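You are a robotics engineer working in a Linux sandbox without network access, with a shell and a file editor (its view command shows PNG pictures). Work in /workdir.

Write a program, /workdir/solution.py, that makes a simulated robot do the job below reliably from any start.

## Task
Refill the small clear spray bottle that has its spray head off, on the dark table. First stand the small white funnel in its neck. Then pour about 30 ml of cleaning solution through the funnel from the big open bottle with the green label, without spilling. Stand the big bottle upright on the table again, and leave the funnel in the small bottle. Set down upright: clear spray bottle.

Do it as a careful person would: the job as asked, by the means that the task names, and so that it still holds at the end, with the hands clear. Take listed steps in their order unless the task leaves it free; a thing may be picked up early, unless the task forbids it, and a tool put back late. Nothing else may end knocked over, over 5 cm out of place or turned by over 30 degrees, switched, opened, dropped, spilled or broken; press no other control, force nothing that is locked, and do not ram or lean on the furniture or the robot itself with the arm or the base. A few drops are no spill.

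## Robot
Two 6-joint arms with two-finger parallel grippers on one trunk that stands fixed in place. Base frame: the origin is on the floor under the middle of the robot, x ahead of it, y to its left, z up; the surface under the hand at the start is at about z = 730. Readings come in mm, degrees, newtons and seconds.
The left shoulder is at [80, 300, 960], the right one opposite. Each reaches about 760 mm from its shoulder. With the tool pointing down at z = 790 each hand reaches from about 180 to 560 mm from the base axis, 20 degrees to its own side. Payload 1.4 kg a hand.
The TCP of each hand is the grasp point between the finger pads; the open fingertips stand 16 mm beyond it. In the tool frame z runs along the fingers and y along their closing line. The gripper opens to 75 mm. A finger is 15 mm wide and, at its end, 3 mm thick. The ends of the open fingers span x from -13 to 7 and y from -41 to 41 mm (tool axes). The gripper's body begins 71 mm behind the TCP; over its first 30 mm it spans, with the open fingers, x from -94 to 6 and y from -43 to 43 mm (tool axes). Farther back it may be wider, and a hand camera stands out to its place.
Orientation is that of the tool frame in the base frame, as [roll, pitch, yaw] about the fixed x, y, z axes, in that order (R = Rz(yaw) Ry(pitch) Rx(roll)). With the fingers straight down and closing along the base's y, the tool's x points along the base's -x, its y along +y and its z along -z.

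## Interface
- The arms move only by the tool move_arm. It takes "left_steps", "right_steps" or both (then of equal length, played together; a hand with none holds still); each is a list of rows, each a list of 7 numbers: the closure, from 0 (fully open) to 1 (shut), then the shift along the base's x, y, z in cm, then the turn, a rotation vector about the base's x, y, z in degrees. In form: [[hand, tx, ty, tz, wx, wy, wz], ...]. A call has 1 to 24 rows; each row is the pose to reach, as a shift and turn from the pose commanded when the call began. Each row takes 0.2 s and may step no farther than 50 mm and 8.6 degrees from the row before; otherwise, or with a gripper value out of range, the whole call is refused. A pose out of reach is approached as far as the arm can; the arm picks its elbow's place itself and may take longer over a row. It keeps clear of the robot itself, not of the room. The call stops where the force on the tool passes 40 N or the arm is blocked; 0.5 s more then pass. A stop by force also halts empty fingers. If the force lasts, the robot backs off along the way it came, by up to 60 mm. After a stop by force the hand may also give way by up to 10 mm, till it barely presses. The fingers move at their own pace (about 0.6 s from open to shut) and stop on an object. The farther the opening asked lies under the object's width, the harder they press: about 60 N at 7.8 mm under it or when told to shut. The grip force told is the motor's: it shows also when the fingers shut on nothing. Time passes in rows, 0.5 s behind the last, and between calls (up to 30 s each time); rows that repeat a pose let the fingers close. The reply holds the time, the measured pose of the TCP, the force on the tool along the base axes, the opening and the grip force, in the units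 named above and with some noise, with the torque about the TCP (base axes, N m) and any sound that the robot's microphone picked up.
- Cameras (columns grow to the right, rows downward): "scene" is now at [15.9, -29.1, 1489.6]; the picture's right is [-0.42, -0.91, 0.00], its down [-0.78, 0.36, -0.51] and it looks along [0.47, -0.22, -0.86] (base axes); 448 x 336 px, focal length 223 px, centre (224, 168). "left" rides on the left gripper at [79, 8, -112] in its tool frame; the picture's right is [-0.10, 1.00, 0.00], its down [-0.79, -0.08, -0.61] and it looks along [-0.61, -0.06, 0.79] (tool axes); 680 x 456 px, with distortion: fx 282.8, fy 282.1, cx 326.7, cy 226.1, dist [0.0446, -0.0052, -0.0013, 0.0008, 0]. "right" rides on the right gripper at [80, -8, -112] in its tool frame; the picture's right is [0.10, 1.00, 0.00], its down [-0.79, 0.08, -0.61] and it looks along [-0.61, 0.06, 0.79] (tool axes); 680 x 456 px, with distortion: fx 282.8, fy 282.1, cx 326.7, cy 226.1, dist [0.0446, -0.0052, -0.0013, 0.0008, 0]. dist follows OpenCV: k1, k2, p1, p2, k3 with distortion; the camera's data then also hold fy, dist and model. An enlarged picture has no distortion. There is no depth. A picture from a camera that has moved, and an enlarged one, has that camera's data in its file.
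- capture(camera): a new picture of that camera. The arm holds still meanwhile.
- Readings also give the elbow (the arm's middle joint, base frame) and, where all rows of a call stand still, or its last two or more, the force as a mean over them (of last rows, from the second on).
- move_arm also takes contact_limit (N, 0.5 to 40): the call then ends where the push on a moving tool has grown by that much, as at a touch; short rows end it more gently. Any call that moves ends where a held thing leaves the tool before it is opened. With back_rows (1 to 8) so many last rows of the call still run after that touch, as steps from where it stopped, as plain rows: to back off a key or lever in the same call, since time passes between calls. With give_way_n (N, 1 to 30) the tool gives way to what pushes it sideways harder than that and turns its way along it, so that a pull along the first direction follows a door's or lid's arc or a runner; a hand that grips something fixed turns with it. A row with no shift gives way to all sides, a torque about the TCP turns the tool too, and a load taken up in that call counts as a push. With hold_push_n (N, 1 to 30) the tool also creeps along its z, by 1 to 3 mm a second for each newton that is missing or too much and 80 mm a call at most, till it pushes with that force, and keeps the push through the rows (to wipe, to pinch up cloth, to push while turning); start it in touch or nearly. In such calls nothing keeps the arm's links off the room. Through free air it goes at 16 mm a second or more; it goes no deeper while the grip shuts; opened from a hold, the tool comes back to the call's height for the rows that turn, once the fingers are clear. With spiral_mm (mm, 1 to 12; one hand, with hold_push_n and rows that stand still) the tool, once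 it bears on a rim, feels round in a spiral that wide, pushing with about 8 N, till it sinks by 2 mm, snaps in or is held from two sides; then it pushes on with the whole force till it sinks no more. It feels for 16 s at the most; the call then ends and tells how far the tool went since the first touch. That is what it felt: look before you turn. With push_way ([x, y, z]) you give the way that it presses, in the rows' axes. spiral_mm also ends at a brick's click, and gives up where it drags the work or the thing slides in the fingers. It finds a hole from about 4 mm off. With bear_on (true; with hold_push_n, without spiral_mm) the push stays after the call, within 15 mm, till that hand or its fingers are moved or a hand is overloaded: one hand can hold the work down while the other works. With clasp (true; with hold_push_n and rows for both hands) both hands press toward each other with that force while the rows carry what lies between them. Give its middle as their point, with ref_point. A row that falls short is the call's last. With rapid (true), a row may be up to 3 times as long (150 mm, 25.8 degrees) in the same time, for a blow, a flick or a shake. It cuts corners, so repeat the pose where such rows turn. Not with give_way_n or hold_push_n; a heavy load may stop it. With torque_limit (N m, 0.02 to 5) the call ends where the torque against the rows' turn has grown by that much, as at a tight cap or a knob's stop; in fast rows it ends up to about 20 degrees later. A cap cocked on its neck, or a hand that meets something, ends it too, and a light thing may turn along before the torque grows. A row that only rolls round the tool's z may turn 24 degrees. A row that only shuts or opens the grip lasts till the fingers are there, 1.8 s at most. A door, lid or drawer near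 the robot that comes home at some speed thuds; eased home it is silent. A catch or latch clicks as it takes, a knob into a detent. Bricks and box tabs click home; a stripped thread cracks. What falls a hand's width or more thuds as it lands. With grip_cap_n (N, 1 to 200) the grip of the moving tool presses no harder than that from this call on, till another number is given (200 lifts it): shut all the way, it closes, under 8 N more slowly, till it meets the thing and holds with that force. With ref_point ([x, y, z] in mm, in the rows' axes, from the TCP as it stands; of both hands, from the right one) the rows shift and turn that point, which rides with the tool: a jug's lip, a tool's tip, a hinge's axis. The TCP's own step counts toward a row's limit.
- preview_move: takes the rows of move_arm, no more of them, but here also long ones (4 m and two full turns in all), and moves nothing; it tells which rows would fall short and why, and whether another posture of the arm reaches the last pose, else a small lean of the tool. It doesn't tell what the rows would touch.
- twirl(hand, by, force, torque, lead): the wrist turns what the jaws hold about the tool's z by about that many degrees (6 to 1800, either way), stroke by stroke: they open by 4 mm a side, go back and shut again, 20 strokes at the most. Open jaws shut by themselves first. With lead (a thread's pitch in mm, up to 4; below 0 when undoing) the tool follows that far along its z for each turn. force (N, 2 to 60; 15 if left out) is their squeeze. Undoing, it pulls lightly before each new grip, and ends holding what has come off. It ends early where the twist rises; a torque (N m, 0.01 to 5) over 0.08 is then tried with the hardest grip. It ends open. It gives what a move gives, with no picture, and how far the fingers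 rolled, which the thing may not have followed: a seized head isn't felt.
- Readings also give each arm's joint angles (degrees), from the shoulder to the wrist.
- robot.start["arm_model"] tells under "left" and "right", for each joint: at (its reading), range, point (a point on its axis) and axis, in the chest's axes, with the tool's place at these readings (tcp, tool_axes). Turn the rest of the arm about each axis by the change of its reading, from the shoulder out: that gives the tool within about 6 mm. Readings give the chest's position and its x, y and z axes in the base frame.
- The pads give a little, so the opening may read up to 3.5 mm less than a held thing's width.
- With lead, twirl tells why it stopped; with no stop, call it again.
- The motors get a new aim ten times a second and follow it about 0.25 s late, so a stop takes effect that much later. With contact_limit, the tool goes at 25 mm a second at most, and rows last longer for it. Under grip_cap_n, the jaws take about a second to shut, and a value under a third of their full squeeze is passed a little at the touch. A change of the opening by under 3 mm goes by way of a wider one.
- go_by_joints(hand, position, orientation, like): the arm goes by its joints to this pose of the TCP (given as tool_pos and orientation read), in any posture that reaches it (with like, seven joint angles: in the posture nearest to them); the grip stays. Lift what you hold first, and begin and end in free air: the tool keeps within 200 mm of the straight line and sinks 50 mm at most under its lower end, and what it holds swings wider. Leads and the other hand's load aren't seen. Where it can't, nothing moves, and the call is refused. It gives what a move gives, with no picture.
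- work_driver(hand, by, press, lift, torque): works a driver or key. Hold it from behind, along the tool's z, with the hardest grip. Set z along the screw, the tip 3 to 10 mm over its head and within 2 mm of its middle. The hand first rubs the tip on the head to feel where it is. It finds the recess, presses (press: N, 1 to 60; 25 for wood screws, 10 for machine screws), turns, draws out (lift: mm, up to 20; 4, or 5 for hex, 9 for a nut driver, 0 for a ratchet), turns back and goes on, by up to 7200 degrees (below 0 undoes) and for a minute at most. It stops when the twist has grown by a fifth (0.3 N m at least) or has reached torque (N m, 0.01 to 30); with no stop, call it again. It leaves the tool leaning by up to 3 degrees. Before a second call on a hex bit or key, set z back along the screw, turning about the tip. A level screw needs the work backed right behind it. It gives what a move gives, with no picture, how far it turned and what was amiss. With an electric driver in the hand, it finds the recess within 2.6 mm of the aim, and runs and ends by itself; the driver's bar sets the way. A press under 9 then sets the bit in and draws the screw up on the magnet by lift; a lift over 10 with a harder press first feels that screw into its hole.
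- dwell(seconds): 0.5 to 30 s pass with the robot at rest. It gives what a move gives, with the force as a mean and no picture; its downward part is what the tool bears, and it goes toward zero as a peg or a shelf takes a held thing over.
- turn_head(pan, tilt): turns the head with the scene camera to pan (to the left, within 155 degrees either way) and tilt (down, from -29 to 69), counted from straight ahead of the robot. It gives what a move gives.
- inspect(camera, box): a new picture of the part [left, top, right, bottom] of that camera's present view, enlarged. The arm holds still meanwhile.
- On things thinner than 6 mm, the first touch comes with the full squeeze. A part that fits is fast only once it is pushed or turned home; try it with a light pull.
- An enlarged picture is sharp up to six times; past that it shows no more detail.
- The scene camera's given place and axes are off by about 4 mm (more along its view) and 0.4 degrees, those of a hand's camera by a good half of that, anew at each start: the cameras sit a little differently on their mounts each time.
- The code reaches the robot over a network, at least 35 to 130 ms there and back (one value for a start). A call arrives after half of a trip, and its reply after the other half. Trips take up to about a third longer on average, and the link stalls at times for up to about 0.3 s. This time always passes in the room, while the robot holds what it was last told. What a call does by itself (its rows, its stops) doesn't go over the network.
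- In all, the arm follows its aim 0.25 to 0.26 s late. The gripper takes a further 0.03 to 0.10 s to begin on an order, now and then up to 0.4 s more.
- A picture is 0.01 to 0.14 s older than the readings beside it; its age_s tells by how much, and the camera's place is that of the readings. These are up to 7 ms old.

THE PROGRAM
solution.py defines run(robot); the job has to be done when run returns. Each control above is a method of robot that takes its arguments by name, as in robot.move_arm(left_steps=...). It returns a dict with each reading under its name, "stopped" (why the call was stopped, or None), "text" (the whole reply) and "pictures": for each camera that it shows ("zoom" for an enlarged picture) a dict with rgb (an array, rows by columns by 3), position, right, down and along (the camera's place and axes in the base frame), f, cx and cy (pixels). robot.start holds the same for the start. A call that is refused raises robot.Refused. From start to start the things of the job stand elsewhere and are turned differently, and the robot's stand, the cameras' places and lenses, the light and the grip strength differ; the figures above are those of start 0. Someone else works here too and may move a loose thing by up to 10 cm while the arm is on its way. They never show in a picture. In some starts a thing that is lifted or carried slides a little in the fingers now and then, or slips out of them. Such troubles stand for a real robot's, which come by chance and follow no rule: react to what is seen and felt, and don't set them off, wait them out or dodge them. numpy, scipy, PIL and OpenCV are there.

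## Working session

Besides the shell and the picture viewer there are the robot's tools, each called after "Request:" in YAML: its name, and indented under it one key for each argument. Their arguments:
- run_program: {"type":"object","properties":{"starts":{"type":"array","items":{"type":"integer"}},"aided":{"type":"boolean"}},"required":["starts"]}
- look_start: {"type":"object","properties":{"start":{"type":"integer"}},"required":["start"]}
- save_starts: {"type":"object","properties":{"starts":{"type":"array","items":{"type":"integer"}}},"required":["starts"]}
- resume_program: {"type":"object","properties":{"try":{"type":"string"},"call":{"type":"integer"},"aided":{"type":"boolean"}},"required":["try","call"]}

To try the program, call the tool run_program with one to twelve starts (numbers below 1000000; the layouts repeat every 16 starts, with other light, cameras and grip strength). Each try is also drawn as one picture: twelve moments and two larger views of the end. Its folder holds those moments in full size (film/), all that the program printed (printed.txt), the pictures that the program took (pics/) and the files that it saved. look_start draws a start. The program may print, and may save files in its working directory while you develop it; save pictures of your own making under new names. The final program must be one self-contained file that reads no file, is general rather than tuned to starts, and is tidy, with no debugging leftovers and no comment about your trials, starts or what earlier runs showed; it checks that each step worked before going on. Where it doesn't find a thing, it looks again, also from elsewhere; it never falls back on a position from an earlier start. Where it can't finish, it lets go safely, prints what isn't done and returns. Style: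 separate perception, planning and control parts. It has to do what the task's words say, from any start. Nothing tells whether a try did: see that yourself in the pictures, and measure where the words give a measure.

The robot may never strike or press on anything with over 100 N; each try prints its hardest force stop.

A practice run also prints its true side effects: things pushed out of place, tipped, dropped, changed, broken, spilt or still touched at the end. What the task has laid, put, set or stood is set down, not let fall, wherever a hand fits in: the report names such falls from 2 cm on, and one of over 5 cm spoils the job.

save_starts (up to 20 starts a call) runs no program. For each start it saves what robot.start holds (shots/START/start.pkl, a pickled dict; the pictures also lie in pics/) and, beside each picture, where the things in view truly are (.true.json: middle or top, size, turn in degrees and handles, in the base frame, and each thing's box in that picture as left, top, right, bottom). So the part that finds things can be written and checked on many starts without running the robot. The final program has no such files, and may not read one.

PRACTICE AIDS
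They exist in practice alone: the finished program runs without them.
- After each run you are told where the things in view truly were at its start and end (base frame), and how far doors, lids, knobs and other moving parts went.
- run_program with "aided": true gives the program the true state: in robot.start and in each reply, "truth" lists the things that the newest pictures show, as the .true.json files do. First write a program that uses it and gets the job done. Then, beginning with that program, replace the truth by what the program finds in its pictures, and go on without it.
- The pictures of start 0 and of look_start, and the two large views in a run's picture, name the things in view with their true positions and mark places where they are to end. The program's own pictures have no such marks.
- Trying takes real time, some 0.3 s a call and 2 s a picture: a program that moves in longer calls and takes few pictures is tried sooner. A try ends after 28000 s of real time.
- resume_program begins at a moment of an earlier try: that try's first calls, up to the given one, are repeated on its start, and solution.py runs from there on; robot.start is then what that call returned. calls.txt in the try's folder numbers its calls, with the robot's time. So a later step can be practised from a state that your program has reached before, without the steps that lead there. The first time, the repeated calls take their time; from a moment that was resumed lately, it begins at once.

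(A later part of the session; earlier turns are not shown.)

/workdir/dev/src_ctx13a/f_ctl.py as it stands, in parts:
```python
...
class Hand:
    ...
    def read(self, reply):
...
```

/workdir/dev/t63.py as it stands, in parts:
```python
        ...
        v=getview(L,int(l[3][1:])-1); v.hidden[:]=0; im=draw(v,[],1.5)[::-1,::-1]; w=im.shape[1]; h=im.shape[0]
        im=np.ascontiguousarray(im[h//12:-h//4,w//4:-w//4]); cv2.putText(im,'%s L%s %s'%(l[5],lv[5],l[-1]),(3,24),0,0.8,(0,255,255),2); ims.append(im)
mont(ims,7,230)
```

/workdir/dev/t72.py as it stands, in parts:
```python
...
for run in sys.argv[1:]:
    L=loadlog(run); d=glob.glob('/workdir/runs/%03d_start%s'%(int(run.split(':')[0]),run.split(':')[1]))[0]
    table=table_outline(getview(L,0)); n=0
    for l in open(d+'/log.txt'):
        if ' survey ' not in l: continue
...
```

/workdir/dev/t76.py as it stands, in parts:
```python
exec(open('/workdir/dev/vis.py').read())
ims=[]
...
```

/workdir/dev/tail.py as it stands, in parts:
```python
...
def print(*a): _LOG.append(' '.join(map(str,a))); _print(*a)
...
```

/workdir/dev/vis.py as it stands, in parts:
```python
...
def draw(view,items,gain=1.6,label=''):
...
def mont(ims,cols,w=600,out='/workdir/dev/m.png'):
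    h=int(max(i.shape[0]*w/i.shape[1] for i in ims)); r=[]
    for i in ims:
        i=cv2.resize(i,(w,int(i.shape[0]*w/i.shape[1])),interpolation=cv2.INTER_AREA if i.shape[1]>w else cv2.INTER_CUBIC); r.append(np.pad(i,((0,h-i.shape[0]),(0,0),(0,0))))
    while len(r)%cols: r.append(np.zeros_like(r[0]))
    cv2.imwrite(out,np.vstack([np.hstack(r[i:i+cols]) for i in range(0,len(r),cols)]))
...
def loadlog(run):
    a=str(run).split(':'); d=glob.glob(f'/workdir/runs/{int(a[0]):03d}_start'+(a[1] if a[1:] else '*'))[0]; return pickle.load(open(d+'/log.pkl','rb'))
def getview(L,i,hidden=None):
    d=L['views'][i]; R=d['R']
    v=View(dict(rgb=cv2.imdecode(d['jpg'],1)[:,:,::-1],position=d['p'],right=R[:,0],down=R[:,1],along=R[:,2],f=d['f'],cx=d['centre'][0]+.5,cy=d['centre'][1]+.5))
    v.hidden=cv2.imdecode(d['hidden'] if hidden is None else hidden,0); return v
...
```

```bash
cd /workdir; cat > dev/t77.py <<'EOF'
# watcher's pictures through one pour, larger
exec(open('/workdir/dev/vis.py').read())
ims=[]
for run in sys.argv[2:]:
    L=loadlog(run); d=glob.glob('/workdir/runs/%03d_start%s'%(int(run.split(':')[0]),run.split(':')[1]))[0]
    ls=[l.split() for l in open(d+'/log.txt') if ' level ' in l]
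    k=next(i for i,l in enumerate(ls) if float(l[5])>3)
    for l in (ls[k-2:]+[ls[-1]]*9)[:int(sys.argv[1])]:
        v=getview(L,int(l[3][1:])-1); v.hidden[:]=0; im=draw(v,[],1.5)[::-1,::-1]; w=im.shape[1]
        im=np.ascontiguousarray(im[:,w//6:-w//6]); cv2.putText(im,'%s L%s %s'%(run,l[5],l[-1]),(3,20),0,0.7,(0,255,255),2); ims.append(im)
mont(ims,4,420)
EOF
python3 dev/t77.py 8 44:178 44:191; python3 -c "
from PIL import Image; im=Image.open('/workdir/dev/m.png'); print(im.size)"
```

```text
(1680, 1684)
```

View /workdir/dev/m.png

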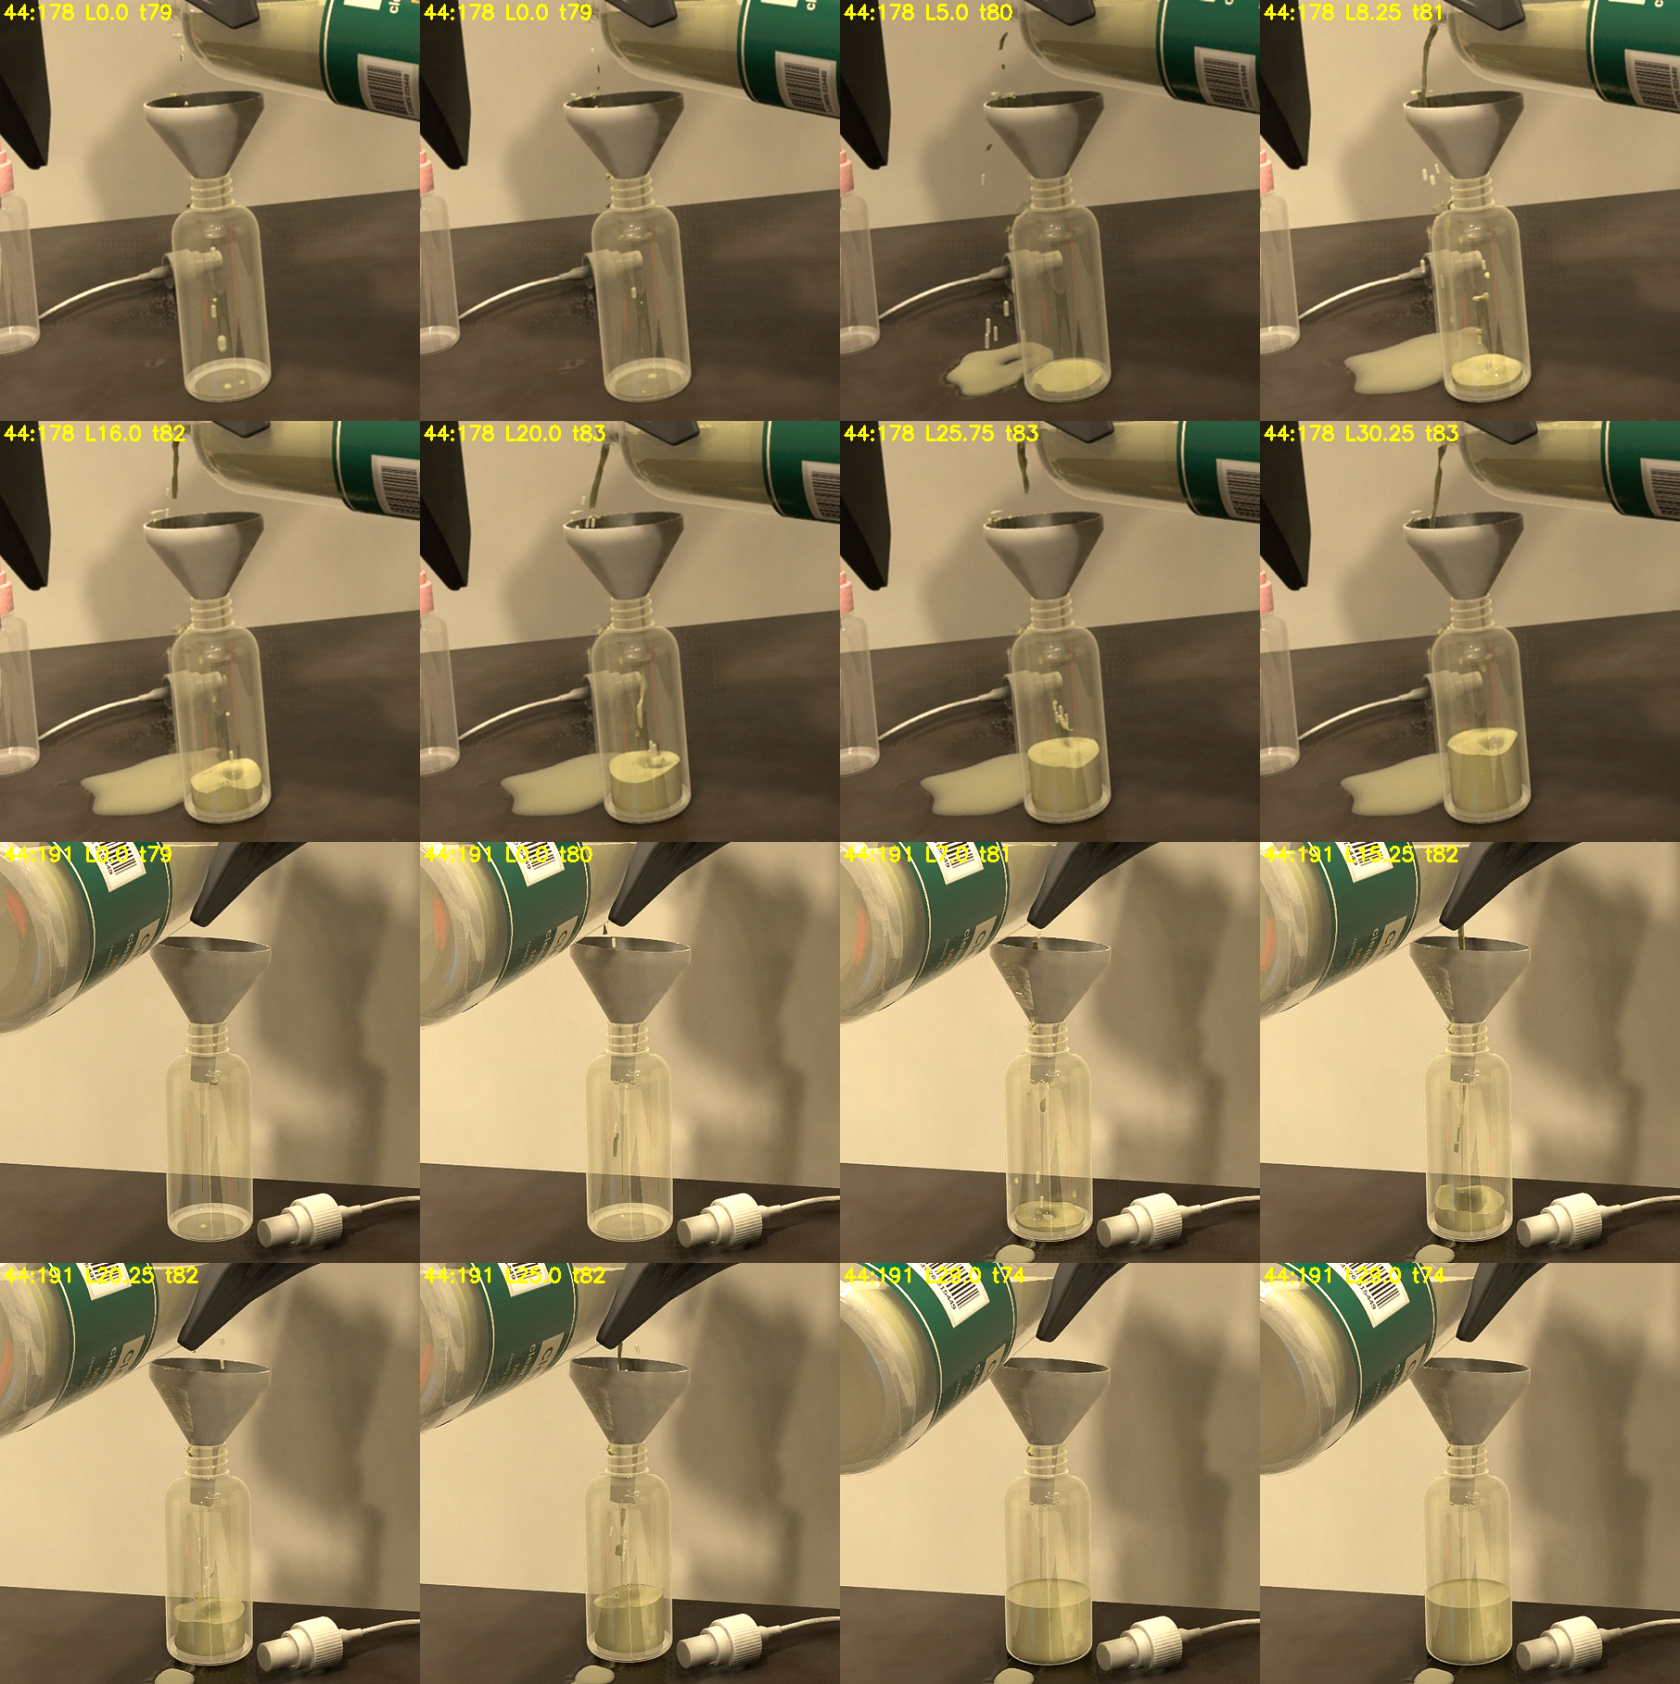

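```bash
cd /workdir; cat src/f_ctl.py; cat dev/tail.py
```

```text
# ======================================================================================
# Control
# ======================================================================================

class Trouble(Exception):
    """A step didn't work out."""
    attempts = 1  # how many of the job's attempts it uses up


class Impasse(Trouble):
    """No way on can be seen, and trying again is unlikely to find one."""
    attempts = 4


# How far each joint's command has to lead before friction lets the joint move,
# and how far the joint gives to a torque (degrees to the newton metre).
FRICTION_LEAD = np.array([0.19, 0.48, 0.38, 0.30, 0.24, 0.21])
COMPLIANCE = np.array([0.8, 0.8, 0.8, 7.3, 7.3, 7.3])
SWINGS = (-50, -30, -14, 14, 30, 50)  # by which a held thing may have turned between the pads


class Camera:
    """Takes enlarged pictures of a place; frame() tells where the camera is."""

    def __init__(self, rig, name):
        picture = rig.robot.start["pictures"][name]
        self.rig, self.name, self.lens = rig, name, View(picture)
        self.bend = picture.get("dist", [0.0])[0]

    def frame(self):
        return self.lens.frame

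    def pixels(self, points):
        local = self.frame().into(points)
        flat = local[:, :2] / np.maximum(local[:, 2:], 1.0)
        return self.lens.centre + self.lens.f * flat * (1 + self.bend * np.minimum(np.sum(flat ** 2, 1, keepdims=True), 3))

    def picture(self, box):
        box = [int(round(edge)) for edge in box]
        return self.placed(View(self.rig.robot.inspect(camera=self.name, box=box)["pictures"]["zoom"]))

    def zoom(self, points=None, margin=0.0):
        """A picture of some points and a margin round them, or of the whole view."""
        size = np.array(self.lens.size, float)
        middle, half = size / 2, size / 2
        if points is not None:
            pixels = self.pixels(points)
            low, high = np.clip(pixels.min(0), 0, size), np.clip(pixels.max(0), 0, size)
            margin *= self.lens.f / max(self.frame().into(points.mean(0))[2], 60)
            half = size * np.clip(((high - low + 2 * margin) / size).max(), 1 / 6, 1) / 2
            middle = np.clip((low + high) / 2, half, size - half)
        return self.rig.masked(self.picture((*(middle - half), *(middle + half))), self.name)

    def panorama(self, points, overview):
        """One large picture of some points, joined from pictures enlarged four times."""
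        size = np.array(self.lens.size)
        tile, pixels = size // 4, np.clip(self.pixels(points), 0, size)
        counts = np.clip(np.ceil(np.ptp(pixels, axis=0) / tile), 1, 4).astype(int)
        corner = np.clip((pixels.min(0) + pixels.max(0) - counts * tile) // 2, 0, size - counts * tile)
        corners = [[corner + tile * (column, row) for column in range(counts[0])] for row in range(counts[1])]
        tiles = [[self.picture((*low, *(low + tile))) for low in row] for row in corners]
        return self.rig.masked(joined(tiles, overview), self.name)

    def sight(self, shape, guess, reach, others=()):
        """Where a thing is that should be within reach of a guess; others are (shape, place) of what may hide it."""
        for _ in range(2):
            view = self.zoom(shape.surface(guess), 0.8 * reach + 3)
            hide_nearer(view, others, guess)
            sighting = locate(view, shape, guess, reach)
            if sighting.good or (reach <= 10 and sighting.will_do(shape)):
                return sighting.place
            reach += 20
        raise Trouble(f"the {shape.name} isn't where it was")

    def placed(self, view):
        self.lens.frame = view.frame
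        return view


class HandCamera(Camera):
    def __init__(self, rig, hand):
        super().__init__(rig, hand.side)
        self.hand, self.calibrated = hand, False
        self.mount = Pose(hand.pose.into(self.lens.frame.p), hand.pose.R.T @ self.lens.frame.R)

    def frame(self):
        return Pose(self.hand.pose.out(self.mount.p), self.hand.pose.R @ self.mount.R)

    def placed(self, view):
        view.frame = self.frame()
        return view

    def calibrate(self):
        """Corrects the camera's place on the hand by where it sees the fingertips."""
        tips = Fingertips(self.hand.pose, self.hand.opening)
        view = self.zoom(tips.points, 12)
        view.hidden[:] = 0
        sighting = fit(view, tips, search(view, tips, tips.place, 7)[0], tips.place, 2.0, 0.001, loose=1.5)
        if sighting.match > 0.6:
            self.mount = self.mount.shifted((tips.place.foot - sighting.place.foot) @ self.hand.pose.R)
            self.calibrated = True


@dataclass
class Load:
    """A held thing: its place in the tool's frame, its width between the pads and its weight in N.

    It goes back to its origin by the poses of way_back, the last first, and by the posture above.
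    """
    shape: Shape
    held: Place
    width: float
    origin: Place
    above: np.ndarray
    way_back: tuple = ()
    weight: float = 0.0
    uses: int = 0  # how often a step has been begun with this grip


class Hand:
    """One arm and its gripper. Commands lead each joint by its friction and by its sag under a load."""

    def __init__(self, rig, side):
        self.rig, self.side = rig, side
        self.arm = Arm(rig.robot.start, side)
        self.read(rig.robot.start)
        self.aim, self.command = self.pose, self.joints
        self.leads = np.array([-FRICTION_LEAD, FRICTION_LEAD])
        self.closure = 0.0
        self.load = None
        self.camera = HandCamera(rig, self)

    def read(self, reply):
        self.pose = Pose(np.array(reply[f"{self.side}_tool_pos"], float),
                         Rotation.from_euler("xyz", reply[f"{self.side}_orientation"], degrees=True).as_matrix())
        rounded = np.array(reply[f"{self.side}_joint angles"], float)[JOINTS]
        self.joints = self.arm.solve([self.pose], rounded)[0][0]
        self.opening = float(reply[f"{self.side}_opening"])
        self.grip_force = float(reply[f"{self.side}_grip_force"])
        self.force = np.array(reply[f"{self.side}_wrist_force"], float)

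    def send(self, poses, closures=None, **options):
        """Plays one row for each pose. Where the robot won't go on, the hand goes back a little the way it came."""
        if not poses[0].near(self.aim, 45, 8):
            self.send([self.aim.toward(poses[0], part) for part in np.linspace(0, 1, 13)[1:]])
        way = [self.aim, *poses]
        reply = self.rows(poses, closures or [self.closure] * len(poses), **options)
        if reply["stopped"]:
            raise Trouble(str(reply["stopped"]))
        if "out of reach" in reply["text"]:
            self.rows([next((pose for pose in way if pose.near(self.pose, 40, 7)), self.pose)], [self.closure])
            self.command = self.joints
            raise Trouble(f"the {self.side} arm can't go on")

    def rows(self, poses, closures, **options):
        rows = [[float(value) for value in (closure, *(pose.p - self.aim.p) / 10, *turn_vector(pose.R @ self.aim.R.T))]
                for pose, closure in zip(poses, closures)]
        reply = self.rig.take(self.rig.robot.move_arm(**{f"{self.side}_steps": rows}, **options))
        self.aim, self.closure = poses[-1], closures[-1]
        if reply["stopped"] or "out of reach" in reply["text"]:
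            self.aim, self.command = self.pose, self.joints
        return reply

    def sag(self, path):
        """How far the held thing's weight bends each joint in some postures."""
        if self.load is None:
            return np.zeros_like(path)
        p, R, pivots, axes = self.arm.chain(path)
        lever = (p + R @ self.load.held.at(0.35 * self.load.shape.height))[:, None] - pivots
        return COMPLIANCE * np.sum(np.cross(lever / 1000, -self.load.weight * UP) * axes, -1)

    def play(self, path, learn=True):
        """One call through a few postures. With learn, the leads are corrected by how it ended."""
        start, anchor, way, commands = self.joints, self.joints, np.zeros(6), [self.command]
        for joints, sag in zip(path, self.sag(path)):
            moving = np.abs(joints - anchor) > 0.06
            way, anchor = np.where(moving, np.sign(joints - anchor), way), np.where(moving, joints, anchor)
            led = np.clip(anchor + np.where(way > 0, self.leads[1], self.leads[0]) - sag, *(self.arm.limits + [0.3, -0.3]).T)
            commands.append(np.where(way != 0, led, commands[-1]))
        self.send(self.arm.poses(commands[1:]))
        self.command, lag = commands[-1], anchor - self.joints
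        if np.abs(lag).max() > 5:
            raise Trouble(f"the {self.side} arm lags behind")
        if learn:
            concerned = np.array([way < 0, way > 0]) | (np.abs(anchor - start) > 3)
            self.leads += np.where(concerned & (np.abs(lag) > 0.08), np.clip(0.6 * lag, -1.0, 1.0), 0)

    def follow(self, path, speed=150.0, learn=True):
        """Goes along a path of joint angles, easing in and out; speed is the hand's, in mm/s."""
        path = np.vstack([self.joints, path])
        p, R = self.arm.chain(path)[:2]
        steps = np.maximum(np.linalg.norm(np.diff(p, axis=0), axis=1),
                           6 * np.linalg.norm(turn_vector(R[1:] @ R[:-1].transpose(0, 2, 1)), axis=1))
        bends = np.abs(np.diff(path, axis=0)).max(1) * np.interp(self.arm.slack(path[1:]), (10, 40), (8, 2.5))
        run = np.r_[0, np.cumsum(np.maximum(steps, bends) + 1e-6)]
        rows = run[-1] / (0.2 * min(speed, 170))
        calls = int(rows / 18) + 1
        count = min(int(np.ceil(1.2 * rows / calls)) + 1, 24)
        pace = np.minimum(np.minimum(np.arange(count) + 1, count - np.arange(count) - 0.5), 3.0)
        for call in range(calls):
            marks = (call + np.cumsum(pace) / pace.sum()) * run[-1] / calls
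            self.play(np.array([np.interp(marks, run, column) for column in path.T]).T, learn)

    def go(self, pose, speed=60.0, learn=True):
        """Goes straight to a pose, or nearly to one that is just out of reach."""
        path = straight(self.arm, [self.pose, self.arm.within_reach(pose, self.joints)], self.joints)
        if path is None:
            raise Trouble(f"the {self.side} arm can't reach {np.round(pose.p)}")
        self.follow(path[1:], speed, learn)

    def creep(self, shift):
        """Goes on by a few millimetres. A joint that keeps its way keeps its lead, so the hand doesn't jerk."""
        step = self.arm.solve([self.pose.shifted(shift)], self.joints)[0][0] - self.joints
        onward = step * (self.command - self.joints - self.leads.mean(0)) > 0
        turned_back = self.joints + step + 0.8 * np.where(step > 0, self.leads[1], self.leads[0])
        command = np.where(onward, self.command + step, np.where(np.abs(step) > 0.04, turned_back, self.command))
        self.send(self.arm.poses(np.linspace(self.command, command, 4)[1:]))
        self.command = command

    def set_opening(self, opening, rows=2, force=None):
        closures = np.linspace(self.closure, np.clip(1 - opening / FULL_OPENING, 0, 1), rows + 1)[1:]
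        options = {} if force is None else {"grip_cap_n": force}
        self.send([self.aim] * rows, list(closures), **options)

    def open_round(self, width):
        if abs(self.opening - opening_round(width)) > 3:
            self.set_opening(opening_round(width), 5)

    def load_place(self):
        return self.load.held.out_of(self.pose)

    def holds(self):
        return self.load is not None and self.opening > self.load.width - 8

    def check_load(self, view=None, strict=True):
        """Looks how the held thing lies in the fingers now. Returns its place. Unless strict, it need only be felt."""
        shape, guess = self.load.shape, self.load_place()
        view = view or self.camera.zoom(shape.surface(guess), 10)
        sightings = [fit_held(view, shape, guess, 4, 6, loose) for loose in (2.5, 8.0, 1.0)]
        if max(sighting.match for sighting in sightings) < 0.65:
            swung = [self.load.held.out_of(self.pose.turned(angle * self.pose.R[:, 1], self.pose.p)) for angle in SWINGS]
            sightings += [fit_held(view, shape, place, 6, 8, 8.0) for place in swung]
        sighting = likeliest_hold(sightings, guess, self.pose.p)
        if not self.holds() or (strict and not sighting.will_do(shape)):
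            raise Trouble(f"the {shape.name} isn't in the fingers as it should be")
        if sighting.will_do(shape):
            self.load.held = sighting.place.into(self.pose)
        return self.load_place()

    def notice_slide(self):
        """Whether the held thing's top has clearly moved in the fingers. Only then is its new place taken."""
        held, top = self.load.held, self.load.shape.height
        self.check_load(strict=False)
        if np.linalg.norm(self.load.held.at(top) - held.at(top)) < 6.0:
            self.load.held = held
        return self.load.held is not held

    def drift(self, pose, vertical):
        """How far things will seem to shift on the way to a pose, as the hand leans by as much as the vertical seems to."""
        way = pose.p - self.pose.p
        return turn(turn_between(vertical, UP)) @ way - way

    def pose_for(self, place):
        """The tool's pose that brings the held thing to a place."""
        now = self.load_place()
        return self.pose.turned(turn_between(now.axis, place.axis), now.foot).shifted(place.foot - now.foot)


class Rig:
    """The robot: two hands and the head's camera."""

    def __init__(self, robot):
        self.robot, self.time = robot, 0.0
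        self.hands = {side: Hand(self, side) for side in ("left", "right")}
        self.head = Camera(self, "scene")

    def take(self, reply):
        for hand in self.hands.values():
            hand.read(reply)
        self.time = float(reply["t"])
        return reply

    def wait(self, seconds):
        self.take(self.robot.dwell(seconds=seconds))

    def other(self, hand):
        return self.hands[OTHER[hand.side]]

    def turn_head(self, pan, tilt):
        self.take(self.robot.turn_head(pan=float(pan), tilt=float(tilt)))
        return self.head.zoom()

    def masked(self, view, camera):
        """Marks what the robot itself hides in a view."""
        view.hide(np.array([[x, y, z] for x, y, z in np.stack(np.meshgrid(*np.transpose(BEAM)), -1).reshape(-1, 3)]))
        for hand in self.hands.values():
            margin = 1.5 if camera == hand.side else 6.0
            for hull in finger_hulls(hand.opening):
                view.hide(hand.pose.out(hull), margin)
            if camera != hand.side:
                centres, radii = hand.arm.balls(hand.joints, hand_balls(hand.opening))
                view.hide_balls(centres[0][radii > 11.9], radii[radii > 11.9] + margin)
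        return view


# ---- dev instrumentation ----
import pickle as _pk, time as _time, traceback as _tb, json as _json
np.set_printoptions(suppress=True,precision=1,linewidth=200)
_EXTRA=[]; _FITS=[]; _CALLS=[]; _TRUTH={}; _NOW=[0.0]; _VIEWS=[]
def _pack(view):
    if not hasattr(view,'_id'):
        view._id=len(_VIEWS)
        _VIEWS.append(dict(jpg=cv2.imencode('.jpg',view.rgb[:,:,::-1].astype('u1'),[cv2.IMWRITE_JPEG_QUALITY,96,cv2.IMWRITE_JPEG_SAMPLING_FACTOR,cv2.IMWRITE_JPEG_SAMPLING_FACTOR_444])[1],p=view.frame.p,R=view.frame.R,f=view.f,centre=view.centre,call=len(_CALLS),t=_NOW[0],cam=_CALLS[-1][1].get('camera') if _CALLS else None))
    _VIEWS[view._id]['hidden']=cv2.imencode('.png',view.hidden)[1]
    return view._id
_fit=fit
def fit(view,shape,start,prior,*a,**k):
    r=_fit(view,shape,start,prior,*a,**k)
    _FITS.append(dict(view=_pack(view),hidden=cv2.imencode('.png',view.hidden)[1],shape=shape.name,tips=getattr(shape,'points',None),start=(start.foot,start.axis),prior=(prior.foot,prior.axis),a=a,k=k,foot=r.place.foot,axis=r.place.axis,seen=r.seen,match=r.match,truth=dict(_TRUTH)))
    return r
_masked=Rig.masked
def _z(self,*a,**k):
    v=_masked(self,*a,**k); _pack(v); return v
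Rig.masked=_z
class _Proxy:
    def __init__(s,r): s._r=r; s.start=r.start; s.Refused=r.Refused; s._see(r.start)
    def _see(s,r):
        _NOW[0]=r.get('t',_NOW[0])
        for t in r.get('truth',[]): _TRUTH[t['name']]=t
    def __getattr__(s,n):
        def call(**k):
            r=getattr(s._r,n)(**k); s._see(r)
            _CALLS.append((n,k,{a:b for a,b in r.items() if a!='pictures'}))
            extra=[l for l in r['text'].split('\n') if not l.startswith(('left_','right_','chest','head','t:','taken')) and 'joints allow' not in l and 'times; it has' not in l]
            if extra or r['stopped']: print('   [%d %s]'%(len(_CALLS),n),r['stopped'],extra)
            return r
        return call
_LOG=[]; _print=print
def print(*a): _LOG.append(' '.join(map(str,a))); _print(*a)
def dbg(*a): _LOG.append(' '.join(map(str,['%5.1f #%d f%d v%d'%(_NOW[0],len(_CALLS),len(_FITS),len(_VIEWS))]+[round(float(x),2) if isinstance(x,(float,np.floating)) else x for x in a])))
def truth(n):
    t=_TRUTH.get({'F':'small white funnel','S':'white-topped spray bottle','B':'solution bottle'}[n]); return t and {k:v for k,v in t.items() if k not in('name','size')}
def _tr(n):
    t=truth(n); return '' if not t else '%s%s t%d'%(n,[int(x) for x in t['centre']],t['tilt'])
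def _wrap(cls,name,after):
    f=getattr(cls,name)
    def g(self,*a,**k):
        r=f(self,*a,**k); after(self,r,*a,**k); return r
    setattr(cls,name,g)
def _pl(p): return '%s %s'%(p.foot,np.degrees(p.axis[:2]))
def _sm(): return 's%.2f m%.2f'%(_FITS[-1]['seen'],max(f['match'] for f in _FITS[-3:]))+(' (rigid %.2f cone %.2f body %.2f)'%tuple(f['match'] for f in _FITS[-3:]) if "bottle's body" in _FITS[-1]['shape'] else '')
_K={'funnel':'F','solution bottle':'B'}
_wrap(Job,'survey',lambda s,r: dbg('survey',[(a.name,b.foot[:2].round().tolist()) for a,b in s.scene.things]))
_wrap(Camera,'sight',lambda s,r,shape,*a: dbg('sight',s.name,shape.name,_pl(r),_sm(),_tr(_K.get(shape.name,'S'))))
_wrap(Hand,"check_load",lambda s,r,*a,**k: dbg('held',s.load.held.at(57 if s.load.shape is FUNNEL else 78),np.degrees(s.load.held.axis),_sm(),'open',s.opening,s.grip_force,'| at',r.at(s.load.shape.height/2),'t%.1f'%angle_between(r.axis,UP),_tr(_K[s.load.shape.name])))
_wrap(Job,"funnel_and_bottle",lambda s,r,*a,**k: dbg('tip',upright_frame(r[1].place,94).into(r[0].foot),'a%.1f'%(upright_frame(r[1].place,94).into(r[0].foot)@unit(np.cross(a[0].pose.R[:,1],UP))),'small',_pl(r[1].place),_sm(),_tr('S')))
_wrap(Hand,'go',lambda s,r,pose,*a,**k: np.linalg.norm(s.pose.p-pose.p)>7 and dbg('   go err',s.pose.p-pose.p,turn_vector(s.pose.R@pose.R.T)))
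_wrap(Gauge,'level',lambda s,r,v: dbg('level',r,_tr('B')))
_wrap(Job,'bring_to_funnel',lambda s,r,h,p: dbg('rim',r.p,np.degrees(r.R[:2,2]),_tr('F'),'centre-rim',h.load_place().at(78)-r.p))
_wrap(HandCamera,'calibrate',lambda s,r: dbg('calibrate',s.calibrated,s.mount.p,_sm()))
_wrap(Job,'travel',lambda s,r,h,q: dbg('travel',h.side,h.pose.p,'lag',h.joints-q))
def _how(c):
    if not isinstance(c,Choice): return c
    return '%.0f %s'%(c.score,str(c.how if not isinstance(c.how,tuple) else c.how[2:] or c.how).replace('np.int64',''))
_wrap(Job,'plan',lambda s,r,f,*a: dbg('plan',r and [_how(c) for c in r]))
_wrap(Job,'move_origin',lambda s,r,l,m: dbg('move origin','%.0f'%m.score,m.how))
class _Replay:
    """Serves the first calls from an earlier try's log (for resume_program)."""
    def __init__(s,r,run,n):
        import glob
        d='/workdir/runs/'+run; L=_pk.load(open(d+'/log.pkl','rb'))
        def pic(f): p=_json.load(open(f[:-4]+'.json')); p['rgb']=cv2.imread(f)[:,:,::-1]; return p
        s._r=r; s.Refused=r.Refused; s.start=dict(L['start'],pictures={c:pic(d+'/pics/000_%s.png'%c) for c in('left','right','scene')})
        s._calls=L['calls'][:n]; s._pics=sorted(glob.glob(d+'/pics/*_zoom.png')); s._pic=pic; s._aims={}
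    def __getattr__(s,n):
        if not s._calls: return getattr(s._r,n)
        def call(**k):
            name,kk,r=s._calls.pop(0); assert name==n,(name,n,len(s._calls)); r=dict(r,pictures={})
            if n=='inspect': r['pictures']['zoom']=s._pic(s._pics.pop(0))
            for side,h in _RIG[0].hands.items():
                a=s._aims.setdefault(side,h.aim)
                if side+'_steps' in kk:
                    row=kk[side+'_steps'][-1]; s._aims[side]=Pose(a.p+10*np.array(row[1:4]),turn(row[4:])@a.R)
                if not s._calls:
                    assert n=='inspect'
                    print('replayed; aim off by',np.linalg.norm(h.aim.p-s._aims[side].p).round(2)); h.aim=s._aims[side]
            return r
        return call
_RIG=[]; _wrap(Rig,'__init__',lambda s,r,*a: _RIG.append(s))
def _resume(robot,run,n):
    """Starts afresh from the moment after call n of an earlier try (hands empty)."""
    d='/workdir/runs/'+run; L=_pk.load(open(d+'/log.pkl','rb'))
    def pic(f): p=_json.load(open(f[:-4]+'.json')); p['rgb']=cv2.imread(f)[:,:,::-1]; return p
    now=robot.start; robot.start=dict(L['start'],pictures={c:pic(d+'/pics/000_%s.png'%c) for c in('left','right','scene')})
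    init=Rig.__init__
    def again(s,r):
        init(s,r)
        for name,k,reply in L['calls'][:n]:
            if 'left_tool_pos' in reply: s.take(reply)
            for side,h in s.hands.items():
                if side+'_steps' in k:
                    row=k[side+'_steps'][-1]; h.aim=Pose(h.aim.p+10*np.array(row[1:4]),turn(row[4:])@h.aim.R); h.closure=row[0]
        s.take(now)
        for h in s.hands.values(): h.command=h.arm.solve([h.aim],h.joints)[0][0]; print('aim off',h.aim.p-h.pose.p)
    Rig.__init__=again
_run=run
def run(robot):
    t0=_time.time()
    if 'REPLAY' in globals(): robot=_Replay(robot,*REPLAY)
    if 'RESUME' in globals(): _resume(robot,*RESUME)
    try: _run(_Proxy(robot))
    except SystemError: pass
    except Exception: print(_tb.format_exc())
    _pk.dump(dict(extra=_EXTRA,fits=_FITS,views=_VIEWS,calls=_CALLS,truth=_TRUTH,start={a:b for a,b in robot.start.items() if a!='pictures'}),open('log.pkl','wb'))
    open('log.txt','w').write('\n'.join(_LOG)+'\n')
    print('real %.0f cpu %.0f'%(_time.time()-t0,_time.process_time()))
```

```bash
cd /workdir; grep -n -B12 -A8 " rim \[" runs/044_start178/log.txt | cut -c1-220; cat dev/t76.py | head -40
```

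```text
82-196.6 #143 f340 v48 sight right solution bottle [ 780.7 -282.   717.1] [3.8 3.6] s0.63 m0.74 B[780, -278, 808] t0
83-198.9 #145 f345 v49 sight right solution bottle [ 783.9 -280.8  719.1] [2.8 3.4] s0.66 m0.65 B[780, -278, 808] t0
84-202.1 #147 f352 v50 sight right solution bottle [ 785.3 -280.   720.8] [3.9 3.4] s0.66 m0.68 B[780, -278, 808] t0
85-203.4 #149 f359 v51 sight right solution bottle [ 784.7 -280.3  721.7] [4.1 3.4] s0.65 m0.66 B[780, -278, 808] t0
86-204.8 #151 f366 v52 sight right solution bottle [ 785.3 -280.2  722.1] [4.  3.5] s0.66 m0.71 B[780, -278, 808] t0
87-206.1 #153 f373 v53 sight right solution bottle [ 785.6 -280.1  721.8] [4.1 3.4] s0.68 m0.70 B[780, -278, 808] t0
88-209.3 #156 f376 v54 held [21.6 -0.3 12.1] [-54.2   0.4 -18.7] s0.68 m0.73 open 62.0 54.3 | at [ 788.8 -275.4  799.2] t4.1 B[779, -278, 808] t0
89-215.9 #160 f389 v55 held [21.6 -0.2 12.1] [-54.2   0.4 -18.6] s0.60 m0.40 open 62.0 54.0 | at [ 746.8 -290.3  942.1] t3.9 B[739, -290, 949] t0
90-231.4 #163 f389 v55 travel right [432.   17.2 928.6] lag [ 0.1  0.3 -0.1  0.7  0.3 -0.2]
91-231.4 #164 f392 v56 held [20.2  0.  15.3] [-50.9   0.4 -26.3] s0.69 m0.78 open 61.7 54.8 | at [418.6  27.1 909.2] t50.0 B[416, 34, 909] t49
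92-236.6 #167 f402 v58 held [20.4 -0.  15.2] [-50.9   0.3 -26.3] s0.69 m0.78 open 61.7 55.1 | at [426.8  23.7 915.1] t61.1 B[423, 31, 913] t59
93-242.4 #171 f412 v60 held [20.1 -0.  14.9] [-51.    0.3 -26.2] s0.69 m0.75 open 61.7 55.2 | at [363.6 -46.  887.6] t71.8 B[361, -40, 886] t69
94:242.4 #171 f412 v60 rim [429.6 -83.7 857.3] [2.2 1.3] F[422, -76, 828] t1 centre-rim [-65.7  37.5  30.4]
95-242.4 #172 f417 v61 sight left spray bottle with the funnel [425.1 -78.1 735. ] [ 0.6 -0.3] s1.00 m0.89 (rigid 0.73 cone 0.89 body 0.79) S[422, -76, 777] t0
96-242.4 #174 f424 v63 sight left spray bottle with the funnel [425.1 -77.8 735.1] [ 0.6 -0.4] s1.00 m0.89 (rigid 0.75 cone 0.89 body 0.80) S[422, -76, 777] t0
97-244.9 #178 f427 v66 held [20.2 -0.  15. ] [-50.9   0.3 -26.3] s0.69 m0.77 open 61.5 55.3 | at [365.1 -47.  891.2] t72.3 B[363, -41, 889] t70
98-244.9 #179 f427 v67 level 0.0 B[363, -41, 889] t70
99-246.4 #181 f430 v68 held [20.  -0.  15.2] [-50.7   0.2 -26.7] s0.68 m0.77 open 61.5 54.7 | at [366.5 -46.1 891.6] t73.1 B[364, -41, 890] t71
100-246.4 #182 f430 v69 level 0.0 B[364, -41, 890] t71
101-247.7 #184 f433 v70 held [20.1 -0.  15.1] [-50.7   0.2 -26.6] s0.68 m0.79 open 61.5 55.4 | at [367.2 -46.3 891.5] t73.7 B[365, -40, 890] t72
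102-247.7 #187 f433 v73 level 0.0 B[365, -40, 890] t72
exec(open('/workdir/dev/vis.py').read())
ims=[]
for d in sorted(glob.glob('/workdir/runs/044*')):
    L=pickle.load(open(d+'/log.pkl','rb'))
    if not L['extra']: continue
    e=L['extra'][int(sys.argv[1])]; i=e['views'][0]
    while L['views'][i]['cam']!=e['side']: i-=1
    v=getview(L,i); v.hidden[:]=0; p,R=e['rim']; ready=Place(p-128*R[:,2],R[:,2])
    im=draw(v,[(READY_FUNNEL,ready,(0,255,0))],1.2); cv2.putText(im,'%s skew %d'%(d[-3:],e['skew']),(3,22),0,0.8,(0,255,255),2); ims.append(im)
mont(ims,3,620)
```

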